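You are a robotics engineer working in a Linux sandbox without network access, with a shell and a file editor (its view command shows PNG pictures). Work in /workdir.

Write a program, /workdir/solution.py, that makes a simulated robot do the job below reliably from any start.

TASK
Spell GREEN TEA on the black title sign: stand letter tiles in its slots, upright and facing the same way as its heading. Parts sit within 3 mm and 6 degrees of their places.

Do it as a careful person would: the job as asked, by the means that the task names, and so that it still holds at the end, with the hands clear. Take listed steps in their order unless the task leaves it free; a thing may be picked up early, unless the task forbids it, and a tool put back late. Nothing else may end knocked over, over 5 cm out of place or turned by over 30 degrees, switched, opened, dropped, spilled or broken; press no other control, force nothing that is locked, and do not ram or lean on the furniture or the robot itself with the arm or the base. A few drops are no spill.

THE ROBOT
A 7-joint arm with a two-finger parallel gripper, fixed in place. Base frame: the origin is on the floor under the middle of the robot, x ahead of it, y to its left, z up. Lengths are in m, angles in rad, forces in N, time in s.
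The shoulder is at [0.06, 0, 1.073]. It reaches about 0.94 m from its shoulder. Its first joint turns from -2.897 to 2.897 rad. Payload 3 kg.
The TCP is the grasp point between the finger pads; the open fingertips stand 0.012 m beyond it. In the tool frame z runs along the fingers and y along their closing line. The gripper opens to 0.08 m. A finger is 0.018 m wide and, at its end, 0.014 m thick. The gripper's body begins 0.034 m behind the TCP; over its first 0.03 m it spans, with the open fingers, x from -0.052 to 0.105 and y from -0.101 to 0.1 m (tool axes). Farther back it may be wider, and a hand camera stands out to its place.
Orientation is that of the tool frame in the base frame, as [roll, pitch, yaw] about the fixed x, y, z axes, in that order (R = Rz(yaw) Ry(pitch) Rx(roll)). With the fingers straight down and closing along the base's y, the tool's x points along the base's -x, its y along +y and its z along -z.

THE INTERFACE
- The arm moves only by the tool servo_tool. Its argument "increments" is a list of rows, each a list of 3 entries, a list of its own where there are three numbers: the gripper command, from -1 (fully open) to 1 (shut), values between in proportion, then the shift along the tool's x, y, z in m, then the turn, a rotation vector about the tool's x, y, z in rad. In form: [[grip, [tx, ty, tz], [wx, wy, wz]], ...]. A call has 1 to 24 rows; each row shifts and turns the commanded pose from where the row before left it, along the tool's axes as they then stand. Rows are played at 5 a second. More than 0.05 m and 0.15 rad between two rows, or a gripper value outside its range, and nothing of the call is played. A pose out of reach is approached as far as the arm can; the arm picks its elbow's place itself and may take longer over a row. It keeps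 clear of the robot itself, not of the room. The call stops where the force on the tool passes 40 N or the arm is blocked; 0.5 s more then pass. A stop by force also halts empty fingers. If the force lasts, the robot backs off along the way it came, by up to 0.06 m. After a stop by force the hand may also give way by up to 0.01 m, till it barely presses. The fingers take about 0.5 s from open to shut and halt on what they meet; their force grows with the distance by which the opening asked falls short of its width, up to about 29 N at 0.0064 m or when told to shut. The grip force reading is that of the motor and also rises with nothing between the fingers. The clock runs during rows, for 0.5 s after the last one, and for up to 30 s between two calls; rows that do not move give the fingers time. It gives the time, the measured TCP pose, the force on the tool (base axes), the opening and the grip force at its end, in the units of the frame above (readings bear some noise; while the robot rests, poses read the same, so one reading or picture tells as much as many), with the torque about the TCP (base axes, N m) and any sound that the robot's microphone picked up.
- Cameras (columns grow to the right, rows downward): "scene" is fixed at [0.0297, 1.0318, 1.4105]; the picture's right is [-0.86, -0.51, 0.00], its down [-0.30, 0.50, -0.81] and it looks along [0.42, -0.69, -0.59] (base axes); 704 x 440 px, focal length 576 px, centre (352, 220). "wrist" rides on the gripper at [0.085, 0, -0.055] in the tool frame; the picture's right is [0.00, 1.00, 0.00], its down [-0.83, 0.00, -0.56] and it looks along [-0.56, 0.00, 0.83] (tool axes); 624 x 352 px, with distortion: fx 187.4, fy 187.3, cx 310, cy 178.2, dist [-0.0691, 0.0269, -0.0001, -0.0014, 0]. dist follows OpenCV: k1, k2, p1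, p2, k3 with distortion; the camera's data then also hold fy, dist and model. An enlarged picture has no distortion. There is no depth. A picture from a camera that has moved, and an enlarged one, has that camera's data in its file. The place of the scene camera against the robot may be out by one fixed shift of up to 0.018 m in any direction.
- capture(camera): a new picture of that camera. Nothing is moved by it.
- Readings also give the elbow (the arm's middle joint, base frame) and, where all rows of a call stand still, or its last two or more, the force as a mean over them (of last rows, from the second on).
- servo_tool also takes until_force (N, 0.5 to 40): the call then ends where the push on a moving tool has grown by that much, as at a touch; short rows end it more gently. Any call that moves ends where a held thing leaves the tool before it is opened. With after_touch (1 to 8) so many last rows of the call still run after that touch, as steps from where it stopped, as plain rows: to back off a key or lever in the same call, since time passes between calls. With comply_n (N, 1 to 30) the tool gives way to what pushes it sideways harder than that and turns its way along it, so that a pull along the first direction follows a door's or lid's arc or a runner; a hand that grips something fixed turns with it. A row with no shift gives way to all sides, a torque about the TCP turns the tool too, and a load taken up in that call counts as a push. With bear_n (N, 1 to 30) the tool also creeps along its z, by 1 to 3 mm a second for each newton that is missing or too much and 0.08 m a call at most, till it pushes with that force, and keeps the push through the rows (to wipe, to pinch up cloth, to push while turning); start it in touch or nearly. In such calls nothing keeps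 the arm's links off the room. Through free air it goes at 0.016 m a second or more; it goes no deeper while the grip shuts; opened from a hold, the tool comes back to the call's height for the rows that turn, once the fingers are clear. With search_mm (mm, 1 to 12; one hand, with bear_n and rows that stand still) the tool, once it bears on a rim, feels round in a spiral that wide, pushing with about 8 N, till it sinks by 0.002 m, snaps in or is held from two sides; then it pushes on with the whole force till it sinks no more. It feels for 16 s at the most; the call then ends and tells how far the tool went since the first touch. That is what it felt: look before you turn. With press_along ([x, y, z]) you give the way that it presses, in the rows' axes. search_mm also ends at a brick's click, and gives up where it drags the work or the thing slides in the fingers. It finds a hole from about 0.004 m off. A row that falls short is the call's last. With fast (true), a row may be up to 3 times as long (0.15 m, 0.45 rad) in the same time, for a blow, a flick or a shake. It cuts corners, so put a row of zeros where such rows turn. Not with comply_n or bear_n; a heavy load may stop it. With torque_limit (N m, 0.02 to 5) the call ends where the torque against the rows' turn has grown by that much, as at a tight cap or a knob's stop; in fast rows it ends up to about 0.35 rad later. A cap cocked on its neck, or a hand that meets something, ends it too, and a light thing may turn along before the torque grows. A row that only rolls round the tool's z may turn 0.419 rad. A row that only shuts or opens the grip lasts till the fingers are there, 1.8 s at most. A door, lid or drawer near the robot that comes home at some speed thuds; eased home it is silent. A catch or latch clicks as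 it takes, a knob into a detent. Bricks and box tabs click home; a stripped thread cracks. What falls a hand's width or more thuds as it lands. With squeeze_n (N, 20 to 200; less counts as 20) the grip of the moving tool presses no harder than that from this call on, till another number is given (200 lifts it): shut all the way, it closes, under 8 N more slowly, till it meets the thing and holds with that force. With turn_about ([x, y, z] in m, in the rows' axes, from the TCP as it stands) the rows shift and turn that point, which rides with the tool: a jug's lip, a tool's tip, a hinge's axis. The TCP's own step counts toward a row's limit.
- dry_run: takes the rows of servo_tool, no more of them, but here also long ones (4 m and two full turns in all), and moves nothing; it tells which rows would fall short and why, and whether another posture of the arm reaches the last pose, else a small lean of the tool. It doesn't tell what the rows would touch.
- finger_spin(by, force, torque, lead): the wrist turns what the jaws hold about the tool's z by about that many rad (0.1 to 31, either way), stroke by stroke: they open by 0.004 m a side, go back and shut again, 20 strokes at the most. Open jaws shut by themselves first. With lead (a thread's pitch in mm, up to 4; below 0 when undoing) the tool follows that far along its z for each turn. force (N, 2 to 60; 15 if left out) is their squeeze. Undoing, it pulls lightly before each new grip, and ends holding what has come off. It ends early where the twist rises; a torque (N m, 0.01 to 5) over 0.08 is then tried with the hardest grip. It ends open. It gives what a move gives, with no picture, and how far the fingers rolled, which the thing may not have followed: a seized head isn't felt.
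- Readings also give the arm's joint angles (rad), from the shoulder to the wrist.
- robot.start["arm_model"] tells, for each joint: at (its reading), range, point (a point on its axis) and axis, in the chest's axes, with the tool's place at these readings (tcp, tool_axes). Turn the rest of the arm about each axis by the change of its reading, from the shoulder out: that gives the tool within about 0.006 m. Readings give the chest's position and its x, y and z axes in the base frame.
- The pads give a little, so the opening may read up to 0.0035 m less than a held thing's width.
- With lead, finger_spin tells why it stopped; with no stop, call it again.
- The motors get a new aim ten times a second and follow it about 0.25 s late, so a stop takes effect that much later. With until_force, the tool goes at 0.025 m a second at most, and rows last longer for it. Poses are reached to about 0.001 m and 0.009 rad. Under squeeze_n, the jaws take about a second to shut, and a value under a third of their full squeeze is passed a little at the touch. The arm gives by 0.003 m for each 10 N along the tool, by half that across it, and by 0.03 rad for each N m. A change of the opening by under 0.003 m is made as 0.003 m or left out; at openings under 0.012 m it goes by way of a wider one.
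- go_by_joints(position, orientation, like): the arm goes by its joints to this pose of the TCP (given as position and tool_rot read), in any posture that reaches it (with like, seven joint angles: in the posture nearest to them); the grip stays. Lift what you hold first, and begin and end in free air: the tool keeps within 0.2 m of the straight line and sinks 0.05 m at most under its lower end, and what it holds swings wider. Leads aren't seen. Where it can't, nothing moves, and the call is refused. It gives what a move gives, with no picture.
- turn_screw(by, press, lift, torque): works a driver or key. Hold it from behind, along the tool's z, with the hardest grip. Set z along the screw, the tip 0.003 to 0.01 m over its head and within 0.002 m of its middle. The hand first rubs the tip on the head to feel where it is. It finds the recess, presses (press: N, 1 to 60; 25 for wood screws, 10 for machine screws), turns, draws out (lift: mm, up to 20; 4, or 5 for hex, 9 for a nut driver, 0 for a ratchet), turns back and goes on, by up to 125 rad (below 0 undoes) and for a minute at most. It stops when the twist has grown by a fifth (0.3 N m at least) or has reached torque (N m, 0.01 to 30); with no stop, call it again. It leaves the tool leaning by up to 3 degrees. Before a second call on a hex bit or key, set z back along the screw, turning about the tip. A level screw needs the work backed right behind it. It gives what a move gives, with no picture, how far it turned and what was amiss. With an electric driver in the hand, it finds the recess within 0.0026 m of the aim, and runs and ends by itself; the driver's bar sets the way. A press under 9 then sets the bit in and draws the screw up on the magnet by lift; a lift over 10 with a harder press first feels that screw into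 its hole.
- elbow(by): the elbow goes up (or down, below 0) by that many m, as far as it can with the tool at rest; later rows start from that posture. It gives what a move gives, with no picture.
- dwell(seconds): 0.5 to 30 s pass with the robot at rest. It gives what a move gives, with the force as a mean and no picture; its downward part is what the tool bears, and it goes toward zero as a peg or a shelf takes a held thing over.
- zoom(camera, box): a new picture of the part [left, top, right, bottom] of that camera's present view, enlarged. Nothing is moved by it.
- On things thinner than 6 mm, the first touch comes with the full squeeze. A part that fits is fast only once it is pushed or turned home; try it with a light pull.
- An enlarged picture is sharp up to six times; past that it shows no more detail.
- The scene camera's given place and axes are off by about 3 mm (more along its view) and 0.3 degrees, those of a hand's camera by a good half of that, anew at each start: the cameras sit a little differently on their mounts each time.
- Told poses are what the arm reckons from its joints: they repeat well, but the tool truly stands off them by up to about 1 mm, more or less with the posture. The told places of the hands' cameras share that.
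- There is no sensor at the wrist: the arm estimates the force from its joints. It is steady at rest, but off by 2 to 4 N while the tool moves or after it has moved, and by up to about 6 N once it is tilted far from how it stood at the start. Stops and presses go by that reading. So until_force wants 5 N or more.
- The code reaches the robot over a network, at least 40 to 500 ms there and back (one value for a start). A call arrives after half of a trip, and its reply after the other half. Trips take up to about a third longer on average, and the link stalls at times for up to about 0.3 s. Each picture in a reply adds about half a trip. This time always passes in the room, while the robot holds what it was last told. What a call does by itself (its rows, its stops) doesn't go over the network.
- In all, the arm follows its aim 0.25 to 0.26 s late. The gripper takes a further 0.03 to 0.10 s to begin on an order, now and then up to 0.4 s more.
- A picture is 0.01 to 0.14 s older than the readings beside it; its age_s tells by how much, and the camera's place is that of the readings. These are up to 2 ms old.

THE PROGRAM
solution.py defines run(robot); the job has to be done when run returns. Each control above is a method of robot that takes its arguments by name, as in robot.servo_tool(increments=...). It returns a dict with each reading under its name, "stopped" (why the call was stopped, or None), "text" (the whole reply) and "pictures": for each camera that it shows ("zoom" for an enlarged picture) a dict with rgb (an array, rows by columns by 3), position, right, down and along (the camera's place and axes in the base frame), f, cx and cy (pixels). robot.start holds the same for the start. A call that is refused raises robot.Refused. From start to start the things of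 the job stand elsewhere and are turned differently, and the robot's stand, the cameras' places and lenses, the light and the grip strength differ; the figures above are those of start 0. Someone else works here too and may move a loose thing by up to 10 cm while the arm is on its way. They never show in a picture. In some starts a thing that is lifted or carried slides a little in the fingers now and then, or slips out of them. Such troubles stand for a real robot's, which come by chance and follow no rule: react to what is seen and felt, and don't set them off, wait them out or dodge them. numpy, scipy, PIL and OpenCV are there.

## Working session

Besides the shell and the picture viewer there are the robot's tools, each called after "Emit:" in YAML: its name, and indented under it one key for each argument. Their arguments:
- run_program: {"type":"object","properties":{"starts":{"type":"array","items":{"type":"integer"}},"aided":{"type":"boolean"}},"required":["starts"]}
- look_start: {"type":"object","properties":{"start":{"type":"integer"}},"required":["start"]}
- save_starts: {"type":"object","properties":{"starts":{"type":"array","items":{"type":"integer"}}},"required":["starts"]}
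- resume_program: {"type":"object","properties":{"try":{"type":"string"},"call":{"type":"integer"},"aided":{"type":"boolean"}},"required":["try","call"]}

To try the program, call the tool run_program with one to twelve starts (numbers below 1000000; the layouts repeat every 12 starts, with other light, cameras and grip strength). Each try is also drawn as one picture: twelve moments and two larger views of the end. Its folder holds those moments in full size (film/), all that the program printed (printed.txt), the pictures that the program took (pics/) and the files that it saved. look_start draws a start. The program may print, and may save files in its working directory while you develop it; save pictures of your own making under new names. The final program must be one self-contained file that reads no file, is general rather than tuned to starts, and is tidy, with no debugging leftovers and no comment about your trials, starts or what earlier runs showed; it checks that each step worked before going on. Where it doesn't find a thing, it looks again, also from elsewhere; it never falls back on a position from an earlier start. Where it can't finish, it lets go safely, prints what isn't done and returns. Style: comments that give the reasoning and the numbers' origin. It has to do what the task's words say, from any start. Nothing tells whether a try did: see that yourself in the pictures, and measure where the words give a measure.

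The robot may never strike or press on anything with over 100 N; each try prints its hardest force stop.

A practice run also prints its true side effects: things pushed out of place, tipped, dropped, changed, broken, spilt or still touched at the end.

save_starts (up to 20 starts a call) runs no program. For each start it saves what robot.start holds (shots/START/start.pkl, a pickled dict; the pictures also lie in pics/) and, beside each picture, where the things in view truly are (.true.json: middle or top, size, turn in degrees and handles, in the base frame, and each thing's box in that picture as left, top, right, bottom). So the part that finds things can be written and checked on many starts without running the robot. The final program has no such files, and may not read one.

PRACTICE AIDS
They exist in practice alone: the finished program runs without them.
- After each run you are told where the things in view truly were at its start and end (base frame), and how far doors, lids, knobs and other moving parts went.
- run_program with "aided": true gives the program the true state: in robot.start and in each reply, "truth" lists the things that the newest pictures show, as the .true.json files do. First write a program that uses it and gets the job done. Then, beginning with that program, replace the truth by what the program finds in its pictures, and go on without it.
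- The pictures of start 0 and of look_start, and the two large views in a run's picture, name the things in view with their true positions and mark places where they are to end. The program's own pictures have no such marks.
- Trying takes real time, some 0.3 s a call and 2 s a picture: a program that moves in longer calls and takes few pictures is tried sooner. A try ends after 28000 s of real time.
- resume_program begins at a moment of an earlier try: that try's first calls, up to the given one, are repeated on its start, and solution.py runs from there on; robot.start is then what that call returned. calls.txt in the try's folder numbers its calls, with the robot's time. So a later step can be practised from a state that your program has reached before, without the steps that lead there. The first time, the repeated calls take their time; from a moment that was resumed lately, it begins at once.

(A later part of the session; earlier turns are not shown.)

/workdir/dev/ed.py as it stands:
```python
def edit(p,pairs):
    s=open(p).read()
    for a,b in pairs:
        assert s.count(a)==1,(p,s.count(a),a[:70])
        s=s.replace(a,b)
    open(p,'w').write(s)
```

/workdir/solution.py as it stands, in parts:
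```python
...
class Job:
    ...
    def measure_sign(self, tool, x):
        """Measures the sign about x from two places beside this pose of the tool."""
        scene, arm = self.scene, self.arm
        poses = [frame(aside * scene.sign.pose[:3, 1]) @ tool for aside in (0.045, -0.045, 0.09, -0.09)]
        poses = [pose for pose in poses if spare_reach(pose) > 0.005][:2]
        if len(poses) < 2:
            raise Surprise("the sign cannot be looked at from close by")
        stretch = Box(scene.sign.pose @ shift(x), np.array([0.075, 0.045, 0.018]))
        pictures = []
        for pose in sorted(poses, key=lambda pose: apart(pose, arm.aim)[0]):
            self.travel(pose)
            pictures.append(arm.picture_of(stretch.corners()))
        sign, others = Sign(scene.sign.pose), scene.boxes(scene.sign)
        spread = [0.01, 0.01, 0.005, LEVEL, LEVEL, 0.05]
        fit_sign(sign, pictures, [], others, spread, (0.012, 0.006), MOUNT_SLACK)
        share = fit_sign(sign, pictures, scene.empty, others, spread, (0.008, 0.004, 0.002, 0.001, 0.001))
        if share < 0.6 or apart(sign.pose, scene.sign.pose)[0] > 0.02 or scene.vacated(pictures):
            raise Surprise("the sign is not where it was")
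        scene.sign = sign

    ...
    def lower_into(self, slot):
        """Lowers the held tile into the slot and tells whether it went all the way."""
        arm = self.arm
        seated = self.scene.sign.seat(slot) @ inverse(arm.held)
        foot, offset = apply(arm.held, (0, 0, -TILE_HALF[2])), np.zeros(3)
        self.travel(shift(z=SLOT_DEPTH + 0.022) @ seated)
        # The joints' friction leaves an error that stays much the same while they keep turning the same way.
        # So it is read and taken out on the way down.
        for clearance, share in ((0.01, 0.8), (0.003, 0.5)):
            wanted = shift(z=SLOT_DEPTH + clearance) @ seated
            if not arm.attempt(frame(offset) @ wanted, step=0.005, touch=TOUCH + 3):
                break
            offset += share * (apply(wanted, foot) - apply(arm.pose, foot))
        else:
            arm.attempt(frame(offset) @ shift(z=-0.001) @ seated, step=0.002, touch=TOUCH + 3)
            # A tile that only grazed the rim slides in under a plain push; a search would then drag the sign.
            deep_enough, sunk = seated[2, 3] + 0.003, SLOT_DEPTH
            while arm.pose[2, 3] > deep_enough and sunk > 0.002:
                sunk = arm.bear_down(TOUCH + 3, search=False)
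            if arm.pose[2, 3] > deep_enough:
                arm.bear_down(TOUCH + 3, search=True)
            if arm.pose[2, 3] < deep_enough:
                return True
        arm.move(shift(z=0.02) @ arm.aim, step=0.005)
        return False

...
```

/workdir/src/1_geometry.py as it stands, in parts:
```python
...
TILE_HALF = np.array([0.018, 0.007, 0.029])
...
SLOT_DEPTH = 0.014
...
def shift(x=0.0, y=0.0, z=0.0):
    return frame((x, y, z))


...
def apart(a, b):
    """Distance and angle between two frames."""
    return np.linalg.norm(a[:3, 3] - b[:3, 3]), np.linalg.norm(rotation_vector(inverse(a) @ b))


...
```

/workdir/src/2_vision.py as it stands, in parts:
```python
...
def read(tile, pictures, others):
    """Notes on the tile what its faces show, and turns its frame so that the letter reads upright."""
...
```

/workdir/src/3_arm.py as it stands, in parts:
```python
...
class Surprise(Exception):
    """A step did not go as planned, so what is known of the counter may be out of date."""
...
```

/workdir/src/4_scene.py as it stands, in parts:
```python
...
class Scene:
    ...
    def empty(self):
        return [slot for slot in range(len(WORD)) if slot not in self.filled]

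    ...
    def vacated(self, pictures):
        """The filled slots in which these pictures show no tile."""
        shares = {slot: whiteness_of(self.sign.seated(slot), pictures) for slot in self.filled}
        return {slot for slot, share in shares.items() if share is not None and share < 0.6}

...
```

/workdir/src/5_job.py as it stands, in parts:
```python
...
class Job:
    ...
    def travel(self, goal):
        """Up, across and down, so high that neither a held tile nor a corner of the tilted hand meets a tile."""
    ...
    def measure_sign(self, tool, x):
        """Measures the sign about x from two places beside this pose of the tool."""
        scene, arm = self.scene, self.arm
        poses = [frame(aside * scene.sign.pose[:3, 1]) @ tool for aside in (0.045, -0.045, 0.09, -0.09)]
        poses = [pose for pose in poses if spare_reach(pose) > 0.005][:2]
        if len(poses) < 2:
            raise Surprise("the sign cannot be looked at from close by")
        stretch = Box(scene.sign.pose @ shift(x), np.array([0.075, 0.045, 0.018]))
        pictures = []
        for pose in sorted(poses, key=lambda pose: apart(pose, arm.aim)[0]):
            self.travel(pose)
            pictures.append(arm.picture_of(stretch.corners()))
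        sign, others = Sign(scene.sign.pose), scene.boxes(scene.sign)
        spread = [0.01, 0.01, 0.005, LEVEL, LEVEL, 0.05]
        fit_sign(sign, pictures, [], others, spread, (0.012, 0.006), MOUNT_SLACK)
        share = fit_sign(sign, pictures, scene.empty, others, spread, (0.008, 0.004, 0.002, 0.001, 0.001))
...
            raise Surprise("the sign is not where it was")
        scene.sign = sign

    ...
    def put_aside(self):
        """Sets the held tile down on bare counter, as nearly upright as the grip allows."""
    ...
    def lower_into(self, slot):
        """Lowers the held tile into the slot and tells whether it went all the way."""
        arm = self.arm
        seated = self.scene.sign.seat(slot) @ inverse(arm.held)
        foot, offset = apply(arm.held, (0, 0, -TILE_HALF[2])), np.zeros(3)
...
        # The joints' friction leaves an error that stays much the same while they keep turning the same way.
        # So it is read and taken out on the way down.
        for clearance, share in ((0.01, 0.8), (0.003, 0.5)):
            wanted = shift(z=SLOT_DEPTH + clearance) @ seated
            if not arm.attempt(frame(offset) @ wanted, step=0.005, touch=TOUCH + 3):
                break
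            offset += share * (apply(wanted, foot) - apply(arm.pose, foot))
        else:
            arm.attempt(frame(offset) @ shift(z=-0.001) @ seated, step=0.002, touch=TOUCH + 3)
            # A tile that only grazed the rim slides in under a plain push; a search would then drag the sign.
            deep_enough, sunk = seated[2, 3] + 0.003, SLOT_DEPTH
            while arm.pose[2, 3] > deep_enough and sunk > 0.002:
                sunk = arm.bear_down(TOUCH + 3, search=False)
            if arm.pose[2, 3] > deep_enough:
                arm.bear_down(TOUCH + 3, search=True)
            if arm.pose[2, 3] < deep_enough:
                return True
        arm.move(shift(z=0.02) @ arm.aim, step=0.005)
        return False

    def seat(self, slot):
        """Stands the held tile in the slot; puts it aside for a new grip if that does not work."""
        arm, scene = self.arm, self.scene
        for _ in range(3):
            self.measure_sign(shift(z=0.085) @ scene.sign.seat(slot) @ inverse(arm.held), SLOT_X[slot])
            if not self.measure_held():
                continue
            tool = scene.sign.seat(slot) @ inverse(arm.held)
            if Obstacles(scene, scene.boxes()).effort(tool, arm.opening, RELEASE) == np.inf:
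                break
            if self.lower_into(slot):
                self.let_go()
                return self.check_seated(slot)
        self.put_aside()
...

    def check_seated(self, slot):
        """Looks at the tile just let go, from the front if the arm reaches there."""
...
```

```bash
cd /workdir && cat src/4_scene.py
```

```text
# ---------------------------------------------------------------- what is known of the counter

HAND_POINTS = lattice((-0.05, 0.105, 7), (-0.1, 0.1, 9), (-0.05, -0.05, 1))
WRIST_POINTS = lattice((-0.05, 0.05, 3), (-0.05, 0.05, 3), (-0.3, -0.15, 3))


class Scene:
    """The sign and the tiles as boxes, and a map of the counter for all else."""

    def __init__(self):
        self.sign, self.tiles = None, []
        self.filled = set()             # the slots that hold their tile
        self.failed = []                # poses of the tool that the arm did not get to
        self.missed = []                # places where the tile expected there was not found or not got hold of
        self.origins = None             # the letters and frames of the loose tiles as they first stood
        self.grid = Grid((-1.0, -1.05), (1.1, 1.05), 0.005)
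        self.cells = np.dstack([self.grid.points(), np.full(self.grid.shape, COUNTER_Z + RACK_FLOOR)])
        self.bare, self.seen_bare = np.zeros((2, *self.grid.shape), bool)

    @property
    def empty(self):
        return [slot for slot in range(len(WORD)) if slot not in self.filled]

    def sign_boxes(self):
        return [self.sign] + [self.sign.seated(slot) for slot in self.filled] if self.sign else []

    def boxes(self, without=None):
        return [box for box in self.sign_boxes() + self.tiles if box is not without]

    def on_counter(self, point):
        """White things off the counter or far out of reach are of no use, even if they look like tiles."""
        return self.grid.lookup(self.inset, point) > 0 and radius(point) < 0.97

    def astray(self, tile):
        """Whether the tile has fallen over or onto the sign. One that is read may lean a little and still be taken."""
        on_sign = self.sign.distance(tile.centre - TILE_HALF[2] * UP) < 0.004
        return on_sign or tile.lean > (0.45 if tile.letter else 0.15)

    def origin_of(self, tile):
        """Where a spare tile stood before it was knocked over, as a list of that one goal or of none."""
        poses = [pose for letter, pose in self.origins if letter in (tile.letter, None)
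                 and all(box.distance(pose[:3, 3]) > 0.015 for box in self.boxes(tile))]
        poses = sorted(poses, key=lambda pose: apart(pose, tile.pose)[0])
        return [(0.0, pose) for pose in poses[:1] if tile.letter and tile.letter not in WORD]

    def misses(self, tile):
        return sum(np.linalg.norm(place - tile.centre) < 0.025 for place in self.missed)

    def vacated(self, pictures):
        """The filled slots in which these pictures show no tile."""
        shares = {slot: whiteness_of(self.sign.seated(slot), pictures) for slot in self.filled}
        return {slot for slot, share in shares.items() if share is not None and share < 0.6}

    def merge(self, found, pictures):
        """Puts newly found tiles in place of the old ones there, drops those seen to be gone, and reads."""
        for old in list(self.tiles):
            heir = min(found, key=lambda tile: apart(tile.pose, old.pose)[0], default=None)
            moved = apart(heir.pose, old.pose)[0] if heir else np.inf
            if moved < 0.012:
                heir.succeed(old)
            whiteness = whiteness_of(old, pictures, self.sign_boxes())
            if moved < 0.025 or whiteness is not None and whiteness < 0.6:
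                self.tiles.remove(old)
        self.tiles += found
        for tile in found:
            read(tile, pictures, self.boxes(tile))
        if self.origins is None:
            self.origins = [(tile.letter, standing(*tile.centre[:2], COUNTER_Z + TILE_HALF[2], yaw_of(tile.pose)))
                            for tile in self.tiles if not tile.racked]

    def chart(self, pictures, low, high):
        """Updates the map between these corners. The counter shows through glass, so most pictures must agree."""
        grid, hits, sights, covered = self.grid, 0, 0, 0
        for picture in pictures:
            clear = picture.open.copy()
            for box in self.boxes():
                clear &= ~picture.silhouette(box.corners(0.005))
            hits = hits + picture.plan(picture.counter & clear, grid, COUNTER_Z)
            sights = sights + picture.plan(clear, grid, COUNTER_Z)
            covered = covered + picture.plan(picture.open, grid, COUNTER_Z)
        near_rack, near_loose = np.zeros((2, *grid.shape), bool)
        for box in self.boxes():
            if isinstance(box, Tile) and box.racked:
                near_rack |= box.distance(self.cells) < 0.06
            else:
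                near_loose |= box.distance(self.cells) < 0.04
        # What only the sign or a loose tile hides counts as bare: those two are kept clear of as boxes.
        bare = np.where(sights > 0.5, hits > 0.6 * sights, near_loose)
        within = ((self.cells[..., :2] > low) & (self.cells[..., :2] < high)).all(-1) & (covered > 0.5)
        self.bare = np.where(within, bare, self.bare)
        self.seen_bare |= within & bare & (sights > 0.5)
        solid = np.argwhere(ndimage.binary_opening(self.seen_bare, iterations=4))[:, ::-1].astype(np.int32)
        if not len(solid):
            raise Surprise("the counter is not in view")
        counter = cv2.fillConvexPoly(np.zeros(grid.shape, np.uint8), cv2.convexHull(solid), 1) > 0
        self.inset = grid.step * ndimage.distance_transform_edt(counter)
        # Behind the counter's visible part anything may stand; in front of it there is only air.
        behind = np.linalg.norm(self.cells[..., :2] - SHOULDER[:2], axis=-1) > 0.85
        parts = ndimage.label(ndimage.binary_opening(~self.bare & ((self.inset > 0.02) | behind)))[0]
        # Patches under 3 square cm are only scuffs in the counter's top.
        blocked = (parts > 0) & (np.bincount(parts.ravel())[parts] >= 12)
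        # The distance to the nearest thing, below zero inside it.
        self.room = grid.step * (ndimage.distance_transform_edt(~blocked) - ndimage.distance_transform_edt(blocked))
        self.from_clutter = grid.step * ndimage.distance_transform_edt(~blocked | near_rack)

    def crowding(self, tool):
        """How far the hand's body reaches over things of unknown height, from 0 to 1."""
        return max(np.clip(1 - self.grid.lookup(self.from_clutter, apply(tool, points)) / 0.04, 0, 1).mean()
                   for points in (HAND_POINTS, WRIST_POINTS))


class Obstacles:
    """Boxes that the hand is to keep clear of, in the scene's map."""

    def __init__(self, scene, boxes):
        self.scene, self.boxes = scene, boxes
        self.points = np.vstack([np.zeros((0, 3))] + [box.edge_points() for box in boxes])

    def gap(self, parts):
        """The least distance of these parts from the boxes, from the counter and from the racks."""
        corners = np.vstack([part.corners() for part in parts])
        floor = COUNTER_Z + RACK_TOP * (self.scene.grid.lookup(self.scene.room, corners) < 0)
        gaps = [(corners[:, 2] - floor).min()]
        near = self.points[((self.points > corners.min(0) - 0.02) & (self.points < corners.max(0) + 0.02)).all(1)]
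        if len(near):
            gaps += [part.distance(near).min() for part in parts]
            gaps += [box.distance(corners).min() for box in self.boxes]
        return min(gaps)

    def effort(self, tool, opening, stroke=0.0):
        """The cost of having the hand there: infinite if it cannot be, and more the closer it gets to that."""
        if not reachable(tool) or any(np.less(apart(tool, old), (0.006, 0.1)).all() for old in self.scene.failed):
            return np.inf
        gap = self.gap(fingers(tool, opening, stroke) + hand_body(tool))
        if gap < 0.001:
            return np.inf
        return (max(0, 1 - gap / 0.006) + 0.6 * max(0, 1 - spare_reach(tool) / 0.02)
                + 0.3 * max(0, 1 - spare_roll(tool) / 0.2) + 3 * self.scene.crowding(tool))


# ---------------------------------------------------------------- choosing grips, views and places

# held is the tile's frame in the tool's; tool and opening are how the hand stands before it shuts.
Grip = collections.namedtuple("Grip", "cost held tool opening width")
EDGES, FACES, ENDS = range(3)       # the tile's axis along which the fingers close
RELEASE = 0.014                     # how much wider than a tile the fingers open to let go


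def rest_frame(tile, closing):
    """The tile's own axes, renamed so that z is the upward one and y the closing one, and the half sizes."""
    y, z = np.eye(3)[closing], -tile.down
    axes = np.column_stack([np.cross(y, z), y, z])
    return frame(axes=axes), np.abs(axes.T) @ TILE_HALF


def grips_across(tile, closing, leans):
    """Ways to take the tile from above with the fingers closing along this axis of it.

    The tool may lean about the closing line. To reach farther it may also tip the tile as it shuts:
    by 0.1 rad in a rack, which is the play of its slots, or by 0.3 on the counter. A leaning tile
    may be tipped upright in the same way.
    """
    rest, half = rest_frame(tile, closing)
    deepest = min(0.011, 2 * half[2] - FINGERTIP - 0.0025)
    tips, slant = [0.0], np.arcsin(tile.pose[2, closing])
    if closing == FACES and abs(slant) > 0.15:
        tips += [-slant / 2, -slant]
    elif closing == FACES and spare_reach(hanging(tile.centre, 0)) < 0.02:
        tips += [-0.1, 0.1] + ([-0.2, 0.2, -0.3, 0.3] if tile.rim == COUNTER_Z else [])
    foot, grips = rest @ shift(z=-half[2]), []
    # Grips nearer to the tile's rim are for tight places; 8 mm of the pads each way still hold it.
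    heights = [higher for higher in (0, 0.003, 0.014) if FINGERTIP + deepest - higher > 0.008]
    asides = [(0.0, 0.0)] + [(side * (half[0] - inset), cost) for side in (-1, 1)
                             for inset, cost in ((0.01, 0.3), (0.004, 0.5), (-0.001, 1.5)) if inset < half[0]]
    for tip, lean, (aside, off_centre), higher in itertools.product(tips, leans, asides, heights):
        tipped = tile.pose @ foot @ turn(x=tip) @ inverse(foot)
        grasp = rest @ shift(aside, 0, half[2] - deepest + higher) @ turn(y=lean) @ turn(x=np.pi)
        for flip, play in itertools.product((0, np.pi), (0.01, 0.006, 0.003)):
            tool = grasp @ turn(z=flip)
            tilt = np.arccos(np.clip(-(tipped @ tool)[2, 2], -1, 1))
            cost = tilt + abs(lean) + 3 * abs(tip) + off_centre + 100 * higher + 0.004 / play - 0.4
            opening = 2 * (half[1] + play + 2 * half[2] * abs(tip))
            grips.append(Grip(cost, inverse(tool), tipped @ tool, min(opening, FULL_OPENING), 2 * half[1]))
    return grips


def grips_on(tile, closings, most_lean):
    """Ways to take the tile across any of these axes that are about level, plainest first."""
    leans = 0.09 * np.arange(-int(most_lean / 0.09), int(most_lean / 0.09) + 1)
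    grips = [grip for closing in closings if not tile.down[closing] for grip in grips_across(tile, closing, leans)]
    return sorted(grips, key=lambda grip: grip.cost)


def plan_transfer(scene, tile, grips, goals, least=np.inf):
    """The best grip and goal, costing under least, for which the hand fits at both ends, or None.

    Each goal is a cost and a frame for the tile, all of them the same way up and equally high.
    Grips and goals come cheapest first.
    """
    before, after, best = Obstacles(scene, scene.boxes()), Obstacles(scene, scene.boxes(tile)), None
    for grip in grips if goals else []:
        if grip.cost >= least:
            break
        end = goals[0][1] @ inverse(grip.held)
        if min(part.corners()[:, 2].min() for part in fingers(end, grip.width) + hand_body(end)[:2]) < COUNTER_Z:
            continue    # the hand would be in the counter, at any of the goals
        taking = grip.cost + before.effort(grip.tool, grip.opening)
        if taking < least and after.gap(fingers(grip.tool, grip.width)) < 0.001:
            continue    # the shutting fingers would catch a neighbour
        for cost, goal in goals:
            if taking + cost >= least:
                break
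            cost += taking + after.effort(goal @ inverse(grip.held), grip.width, RELEASE)
            if cost < least:
                best, least = (grip, goal), cost
    return best


def parking_places(scene, near, down):
    """Frames for a tile on bare counter in easy reach, with its direction down facing down, nearest first.

    It is easiest to take again with room round it and its face, or if it lies its top, towards the robot.
    """
    spots = scene.grid.points()[::10, ::10].reshape(-1, 2)
    spots = np.column_stack([spots, np.full(len(spots), COUNTER_Z + np.abs(down) @ TILE_HALF)])
    room = np.min([scene.grid.lookup(scene.room, spots), scene.grid.lookup(scene.inset, spots) - 0.01]
                  + [box.distance(spots) for box in scene.boxes()], axis=0)
    reach = np.linalg.norm((spots - SHOULDER)[:, :2], axis=1)
    costs = np.linalg.norm(spots - near, axis=1) + 6 * np.maximum(0, 0.1 - room) + 2 * np.maximum(0, reach - 0.68)
    resting = frame(axes=Rotation.align_vectors([-UP], [down])[0].as_matrix())
    x, y, _ = apply(resting, (0, -1, 0) if down[2] else UP)
    facing = [(costs[k], standing(*spots[k], azimuth(spots[k]) + np.pi - np.arctan2(y, x)))
              for k in np.argsort(costs) if room[k] > 0.045 and reach[k] < 0.76][:24]
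    return sorted(((cost + 0.05 * abs(yaw), place @ turn(z=yaw) @ resting)
                   for cost, place in facing for yaw in np.arange(-6, 6) * np.pi / 6), key=lambda goal: goal[0])


def plan_views(scene, arm, tile):
    """Two tool poses that show the tile from both sides, or failing that from the near side, or None.

    Both have the same orientation, so that the error of the camera's mount is the same in both.
    The camera stands abreast of the tile, where it sees through the gaps to its neighbours.
    """
    thin = FACES if abs(tile.pose[2, FACES]) < 0.7 else EDGES
    far_side = np.sign(tile.pose[:3, thin] @ (tile.centre - SHOULDER))
    across = unit(far_side * tile.pose[:3, thin] * (1, 1, 0))
    along = np.cross(across, UP)
    one_sided = 0.0 if tile.letter and not scene.astray(tile) else 5.0
    roll, best, least = tilt_and_roll(arm.aim)[1], None, np.inf
    for angle, eighth in itertools.product((0.0, 0.25, 0.5), range(8)):
        tool = hanging(tile.centre, np.arctan2(along[1], along[0]) + eighth * np.pi / 4,
                       outward_tilt(azimuth(tile.centre), angle))
        turning = 0.05 * abs(tilt_and_roll(tool)[1] - roll) + 2 * angle + 0.5 * (eighth % 4 > 0)
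        if turning >= least:
            continue
        places = []
        for offset, aside in itertools.product((-0.13, -0.09, -0.05, 0.0, 0.06, 0.09), (-0.025, 0.025, -0.06, 0.06)):
            eye = tile.centre + offset * across + aside * along + 0.18 * UP
            pose = frame(eye - tool[:3, :3] @ arm.mount[:3, 3], tool[:3, :3])
            if spare_reach(pose) > 0.008 and spare_roll(pose) > 0.2 and arm.sees(pose, tile.corners(0.008)):
                places.append((offset, 8 * (abs(aside) - 0.025) + 3 * scene.crowding(pose), pose))
        for (near, near_cost, first), (far, far_cost, second) in itertools.combinations(places, 2):
            cost = turning + near_cost + far_cost + 10 * (abs(near + 0.09) + 0.09 - far) + one_sided * (far <= 0)
            if far - near > 0.055 and cost < least:
                best, least = [first, second], cost
    return best and sorted(best, key=lambda tool: apart(tool, arm.aim)[0])


# A hanging tool has 0.02 m of reach to spare at this distance from the first joint's axis.
EASY_RADIUS = 0.787


def far_slots(sign_pose, slots):
    return [slot for slot in slots if radius(apply(sign_pose, (SLOT_X[slot], 0, 0))) > EASY_RADIUS + 0.008]


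def work_places(scene, slots, limit):
    """Frames for the sign on bare counter with these slots within the limit, least motion first."""
    sign, moves = scene.sign, lattice((-0.24, 0.24, 25), (-0.24, 0.24, 25), (-1.2, 1.2, 25))
    yaws = yaw_of(sign.pose) + moves[:, 2]

    def line(xs):
        ways = np.column_stack([np.cos(yaws), np.sin(yaws)])
        return (sign.centre[:2] + moves[:, :2])[:, None] + np.asarray(xs)[:, None] * ways[:, None]

    good = np.linalg.norm(line(SLOT_X[slots]) - SHOULDER[:2], axis=-1).max(1) < limit
    good &= scene.grid.lookup(scene.room, line(np.linspace(-0.18, 0.18, 19))).min(1) > SIGN_HALF[1] + 0.015
    good &= scene.grid.lookup(scene.inset, line([-0.15, 0.15])).min(1) > SIGN_HALF[1]
    motion = np.linalg.norm(moves[:, :2], axis=1) + 0.15 * np.abs(moves[:, 2])
    return [standing(*sign.centre[:2] + moves[k, :2], sign.centre[2], yaws[k])
            for k in np.argsort(motion) if good[k]]


def plan_slide(scene, goals, to_fill):
    """The sign's frame in the tool's and the first of the goals to which it can be slid so, or None.

    The fingers take the sign across its width, 11 mm down its sides; the hand's body then passes
    over the loose tiles. The grip must leave room for the slots to fill, as it is used to slide back.
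    """
    sign, loose = scene.sign, Obstacles(scene, scene.tiles)
    on_sign = Obstacles(scene, [scene.sign.seated(slot) for slot in scene.filled | set(to_fill)])
    handles = [shift(x, 0, SIGN_HALF[2] + 0.001) @ turn(x=np.pi) @ turn(z=flip)
               for x in sorted(np.linspace(-0.18, 0.18, 19), key=abs) for flip in (0, np.pi)]
    handles = [handle for handle in handles if spare_roll(sign.pose @ handle) > 0.2
               and all(near.effort(sign.pose @ handle, FULL_OPENING) < 1.0 for near in (on_sign, loose))]
    rim = Sign(np.eye(4)).edge_points()
    rim = rim[rim[:, 2] > 0]

    def room(pose):
        points = apply(pose, rim)
        return min([scene.grid.lookup(scene.room, points).min()] + [t.distance(points).min() for t in scene.tiles])

    for goal, handle in itertools.product(goals[:150], handles[:6]):
        start, end = sign.pose @ handle, goal @ handle
        turning = abs(tilt_and_roll(end)[1] - tilt_and_roll(start)[1])
        # The map makes things up to two cells larger than they are, by what they hide.
        if spare_reach(end) < 0.015 or spare_roll(end) < 0.2 or turning > 2.0 or room(goal) < -0.011:
            continue
        # On the way it may come as close to things as it stands at either end.
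        least = min(0.012, room(sign.pose) - 0.003, room(goal) - 0.003)
        way = path(start, end, 0.015, 0.05)
        if all(room(tool @ inverse(handle)) >= least and loose.effort(tool, FULL_OPENING) < np.inf for tool in way):
            return inverse(handle), goal
    return None


DRAW = 0.038        # a rack may be drawn this far and still count as in its place, which is within 0.05


def rack_mates(scene, tile):
    """The tiles in the same rack: its rows are 0.076 apart and 0.094 long."""
    return [other for other in scene.tiles if other.racked and apart(other.pose, tile.pose)[0] < 0.135]


def plan_draw(scene, tile):
    """A shift that brings the tile's rack nearer, and the loose tiles in its way; None if there is no room."""
    rack = np.min([mate.distance(scene.cells) for mate in rack_mates(scene, tile)], axis=0) < 0.1
    parts = ndimage.label(rack & (scene.room < 0))[0]
    rack = parts == max(1, scene.grid.lookup(parts, tile.centre))
    plans = []
    for swerve in (0.0, -0.3, 0.3, -0.6, 0.6):
        bearing = azimuth(tile.centre) + np.pi + swerve
        way = DRAW * np.array([np.cos(bearing), np.sin(bearing), 0])
        swept = np.vstack([scene.cells[rack] + share * way for share in (0.5, 1.0)])
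        free = scene.grid.lookup(rack | (scene.room > 0), swept) & (scene.grid.lookup(scene.inset, swept) > 0)
        if free.mean() > 0.98 and scene.sign.distance(swept).min() > 0.002:
            plans.append((way, [t for t in scene.tiles if not t.racked and t.distance(swept).min() < 0.006]))
    return min(plans, key=lambda plan: len(plan[1]), default=None)
```

```bash
cd /workdir && cat > /tmp/e.py <<'EOF'
exec(open('dev/ed.py').read())
edit('src/5_job.py',[
("""        if share < 0.6 or apart(sign.pose, scene.sign.pose)[0] > 0.02 or scene.vacated(pictures):
            raise Surprise("the sign is not where it was")
""","""        # The cameras' errors account for 0.01 m and 0.02 rad between two measures; well over that, it was moved.
        moved = np.greater(apart(sign.pose, scene.sign.pose), (0.015, 0.035)).any()
        if share < 0.6 or moved or scene.vacated(pictures):
            raise Surprise("the sign is not where it was")
"""),
("""        self.travel(shift(z=SLOT_DEPTH + 0.022) @ seated)
""","""        # From the height of the seated tiles' tops on, a touch ends the move, in case the slot is not empty.
        self.travel(shift(z=2 * TILE_HALF[2] + 0.005) @ seated)
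"""),
("""                return self.check_seated(slot)
        self.put_aside()
""","""                return self.check_seated(slot)
        self.put_aside()
        raise Surprise("the tile did not go into its slot")
"""),
])
EOF
python /tmp/e.py && cat src/1_geometry.py && grep -n "TILE_HALF *=\|SLOT_DEPTH *=" src/*.py
```

```text
"""Spell GREEN TEA with letter tiles in the slots of the title sign.

The wrist camera surveys the counter and finds the sign and the tiles by fitting
boxes to their outlines. Each tile is read, taken by its faces and measured in
the hand. Its slot is measured with the same camera from the same side, so the
error of the camera's mount drops out, as it must with 0.5 mm of play a side.
For slots beyond the arm's reach the sign is slid nearer, and back afterwards.

Lengths are in m, angles in rad, forces in N. Frames are 4 x 4 matrices. A tile
and the sign have x to the reader's right, y away from the reader and z up.
"""
import collections
import itertools
import string

import cv2
import numpy as np
from scipy import ndimage
from scipy.spatial.transform import Rotation

WORD = "GREENTEA"

# Measured sizes of the things.
COUNTER_Z = 0.800
TILE_HALF = np.array([0.018, 0.007, 0.029])
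TILE_ROUNDING = 0.0015
RACK_FLOOR, RACK_TOP = 0.007, 0.016                # above the counter
SIGN_HALF = np.array([0.195, 0.031, 0.018])
SLOT_HALF = np.array([0.0185, 0.00755])
SLOT_DEPTH = 0.014
# Five slots and three, 42 mm apart and 20 mm more between the words. Seen from
# the heading the five are on the left, so this pattern also tells the front.
SLOT_X = np.array([-0.157, -0.115, -0.073, -0.031, 0.011, 0.073, 0.115, 0.157])

UP = np.array([0.0, 0.0, 1.0])
SIGNS = np.array(list(itertools.product((-1, 1), repeat=3)))


# ---------------------------------------------------------------- geometry

def frame(position=(0, 0, 0), axes=np.eye(3)):
    result = np.eye(4)
    result[:3, :3], result[:3, 3] = axes, position
    return result


def shift(x=0.0, y=0.0, z=0.0):
    return frame((x, y, z))


def turn(x=0.0, y=0.0, z=0.0):
    return frame(axes=Rotation.from_rotvec((x, y, z)).as_matrix())


def inverse(f):
    return frame(-f[:3, :3].T @ f[:3, 3], f[:3, :3].T)


def apply(f, points):
    return np.asarray(points) @ f[:3, :3].T + f[:3, 3]


def rotation_vector(f):
    return Rotation.from_matrix(f[:3, :3]).as_rotvec()


def yaw_of(f):
    return np.arctan2(f[1, 0], f[0, 0])


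def standing(x, y, z, yaw):
    return shift(x, y, z) @ turn(z=yaw)


def apart(a, b):
    """Distance and angle between two frames."""
    return np.linalg.norm(a[:3, 3] - b[:3, 3]), np.linalg.norm(rotation_vector(inverse(a) @ b))


def unit(v):
    return v / np.maximum(np.linalg.norm(v, axis=-1, keepdims=True), 1e-12)


def lattice(*ranges):
    """All points of a grid; each range is (first, last, count)."""
    axes = np.meshgrid(*[np.linspace(*r) for r in ranges], indexing="ij")
    return np.stack(axes, -1).reshape(-1, len(ranges))


def crossing(half, start, ray):
    """How far along the rays a box about the origin is entered and left; a ray that misses it leaves first."""
    ray = np.where(np.abs(ray) < 1e-9, 1e-9, ray)
    a, b = (-half - start) / ray, (half - start) / ray
    return np.minimum(a, b).max(-1), np.maximum(a, b).min(-1)


class Box:
    """A cuboid with rounded edges, hidden below the height of its seat's rim."""

    def __init__(self, pose, half, rounding=0.0, rim=-np.inf):
        self.pose, self.half, self.rounding, self.rim = pose, half, rounding, rim

    @property
    def centre(self):
        return self.pose[:3, 3]

    def corners(self, margin=0.0):
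        points = apply(self.pose, SIGNS * (self.half + margin))
        points[:, 2] = np.maximum(points[:, 2], self.rim)
        return points

    def edge_points(self):
        """Points along all twelve edges, 5 mm apart at most."""
        ranges = [[(-h, h, int(h / 0.0025) + 2 if k == long else 2) for k, h in enumerate(self.half)]
                  for long in range(3)]
        return apply(self.pose, np.vstack([lattice(*r) for r in ranges]))

    def distance(self, points):
        """Distance of the points from the box, below zero inside it."""
        beyond = np.abs(apply(inverse(self.pose), points)) - self.half
        return np.linalg.norm(np.maximum(beyond, 0), axis=-1) + np.minimum(beyond.max(-1), 0)

    def hides(self, points, eye, margin=0.001):
        """Which of the points have the box between them and the eye."""
        back = inverse(self.pose)
        start = apply(back, eye)
        enter, leave = crossing(self.half + margin, start, apply(back, points) - start)
        return (enter < leave) & (enter < 1) & (leave > 0)

    def overlaps(self, tile):
        """Whether the tile's core reaches into this box, so that the two cannot both be right."""
        core = apply(tile.pose, lattice((-0.6, 0.6, 3), (0, 0, 1), (-0.7, 0.7, 3)) * TILE_HALF)
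        return self.distance(core).min() < 0.002

    def outline(self, eye, spacing):
        """Points of the silhouette seen from the eye, with outward and lengthwise directions."""
        inner, axes = self.half - self.rounding, self.pose[:3, :3]
        parts = []
        for k, si, sj in itertools.product(range(3), (-1, 1), (-1, 1)):
            first, second = si * axes[:, (k + 1) % 3], sj * axes[:, (k + 2) % 3]
            middle = self.centre + first * inner[(k + 1) % 3] + second * inner[(k + 2) % 3]
            if (first @ (eye - middle) > 0) != (second @ (eye - middle) > 0):
                parts.append(edge_marks(middle, axes[:, k], inner[k], first + second, eye, spacing))
        points, outward, along = (np.concatenate(p) for p in zip(*parts))
        points = points + self.rounding * outward
        shown = points[:, 2] > self.rim + 0.002
        return points[shown], outward[shown], along[shown]


def edge_marks(middle, along, half_length, side, eye, spacing):
    """Points on an edge, clear of its ends, with the direction across it as the eye sees it."""
    reach = half_length - 0.001
    points = middle + np.linspace(-reach, reach, int(2 * reach / spacing) + 2)[:, None] * along
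    across = unit(np.cross(along, eye - middle))
    across = across if across @ side > 0 else -across
    return points, np.tile(across, (len(points), 1)), np.tile(along, (len(points), 1))


class Tile(Box):
    def __init__(self, pose, rim=COUNTER_Z):
        super().__init__(pose, TILE_HALF, TILE_ROUNDING, rim)
        self.letter = None      # once it is read, the letter is on the -y face, top towards +z
        self.match = 0.0        # how well the letter matched its pattern
        self.score = 0.0        # how well the box matched the pictures
        self.looks = 0          # how often it was looked at closely since it was last set down
        self.fresh = False      # whether its frame comes from such a look
        self.moves = 0          # how often it was set down
        self.drawn = False      # whether its rack has been drawn nearer

    @property
    def lean(self):
        """Its angle from upright. Till it is read, either end may be its top."""
        return np.arccos(np.clip(self.pose[2, 2] if self.letter else abs(self.pose[2, 2]), -1, 1))

    @property
    def racked(self):
        return self.rim == COUNTER_Z + RACK_TOP

    @property
    def down(self):
        """The tile's own direction, along one of its axes, that points down most."""
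        k = np.abs(self.pose[2, :3]).argmax()
        return -np.sign(self.pose[2, k]) * np.eye(3)[k]

    def settle(self):
        """Sets a tile that lies about level onto what is under it: the camera tells its height less well."""
        down, height = self.pose[:3, :3] @ self.down, np.abs(self.down) @ TILE_HALF
        if down[2] < -np.cos(0.12) and not self.down[2]:
            for level in COUNTER_Z + np.array([0.0, RACK_TOP, 2 * SIGN_HALF[2]]):
                if abs(self.centre[2] - height - level) < 0.007:
                    levelled = turn(*np.cross(down, -UP)) @ frame(axes=self.pose[:3, :3])
                    self.pose = shift(*self.centre[:2], level + height) @ levelled

    def succeed(self, old):
        """Takes over what was known of this tile. A box looks the same after a half turn about any axis."""
        turns = [np.eye(4)] + [turn(*np.pi * axis) for axis in np.eye(3)]
        self.pose = min((self.pose @ t for t in turns), key=lambda pose: apart(pose, old.pose)[1])
        self.letter, self.match, self.looks = old.letter, old.match, old.looks
        self.moves, self.drawn = old.moves, old.drawn


class Sign(Box):
    def __init__(self, pose):
        super().__init__(pose, SIGN_HALF)

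    @property
    def top(self):
        return self.centre[2] + SIGN_HALF[2]

    def seat(self, slot):
        """The frame of a tile that stands on the floor of this slot."""
        return self.pose @ shift(SLOT_X[slot], 0, SIGN_HALF[2] - SLOT_DEPTH + TILE_HALF[2])

    def seated(self, slot):
        return Tile(self.seat(slot), self.top)

    def overlaps(self, tile):
        """A tile may reach into the sign through a slot, but not with its middle, nor below the slots' floors."""
        solid = Box(self.pose @ shift(z=-SLOT_DEPTH / 2), SIGN_HALF - SLOT_DEPTH / 2 * UP)
        return self.distance(tile.centre) < 0.002 or solid.distance(tile.edge_points()).min() < -0.005

    def slot_rims(self, slots, eye, spacing):
        """Points on the slots' rims, with the direction into the slot and along the rim."""
        axes, parts = self.pose[:3, :3], []
        for slot, k, side in itertools.product(slots, (0, 1), (-1, 1)):
            middle = apply(self.pose, (SLOT_X[slot], 0, SIGN_HALF[2])) + side * SLOT_HALF[k] * axes[:, k]
            parts.append(edge_marks(middle, axes[:, 1 - k], SLOT_HALF[1 - k] - 0.001,
                                    -side * axes[:, k], eye, spacing))
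        return tuple(np.concatenate(p) for p in zip(*parts))
src/1_geometry.py:25:TILE_HALF = np.array([0.018, 0.007, 0.029])
src/1_geometry.py:30:SLOT_DEPTH = 0.014
```

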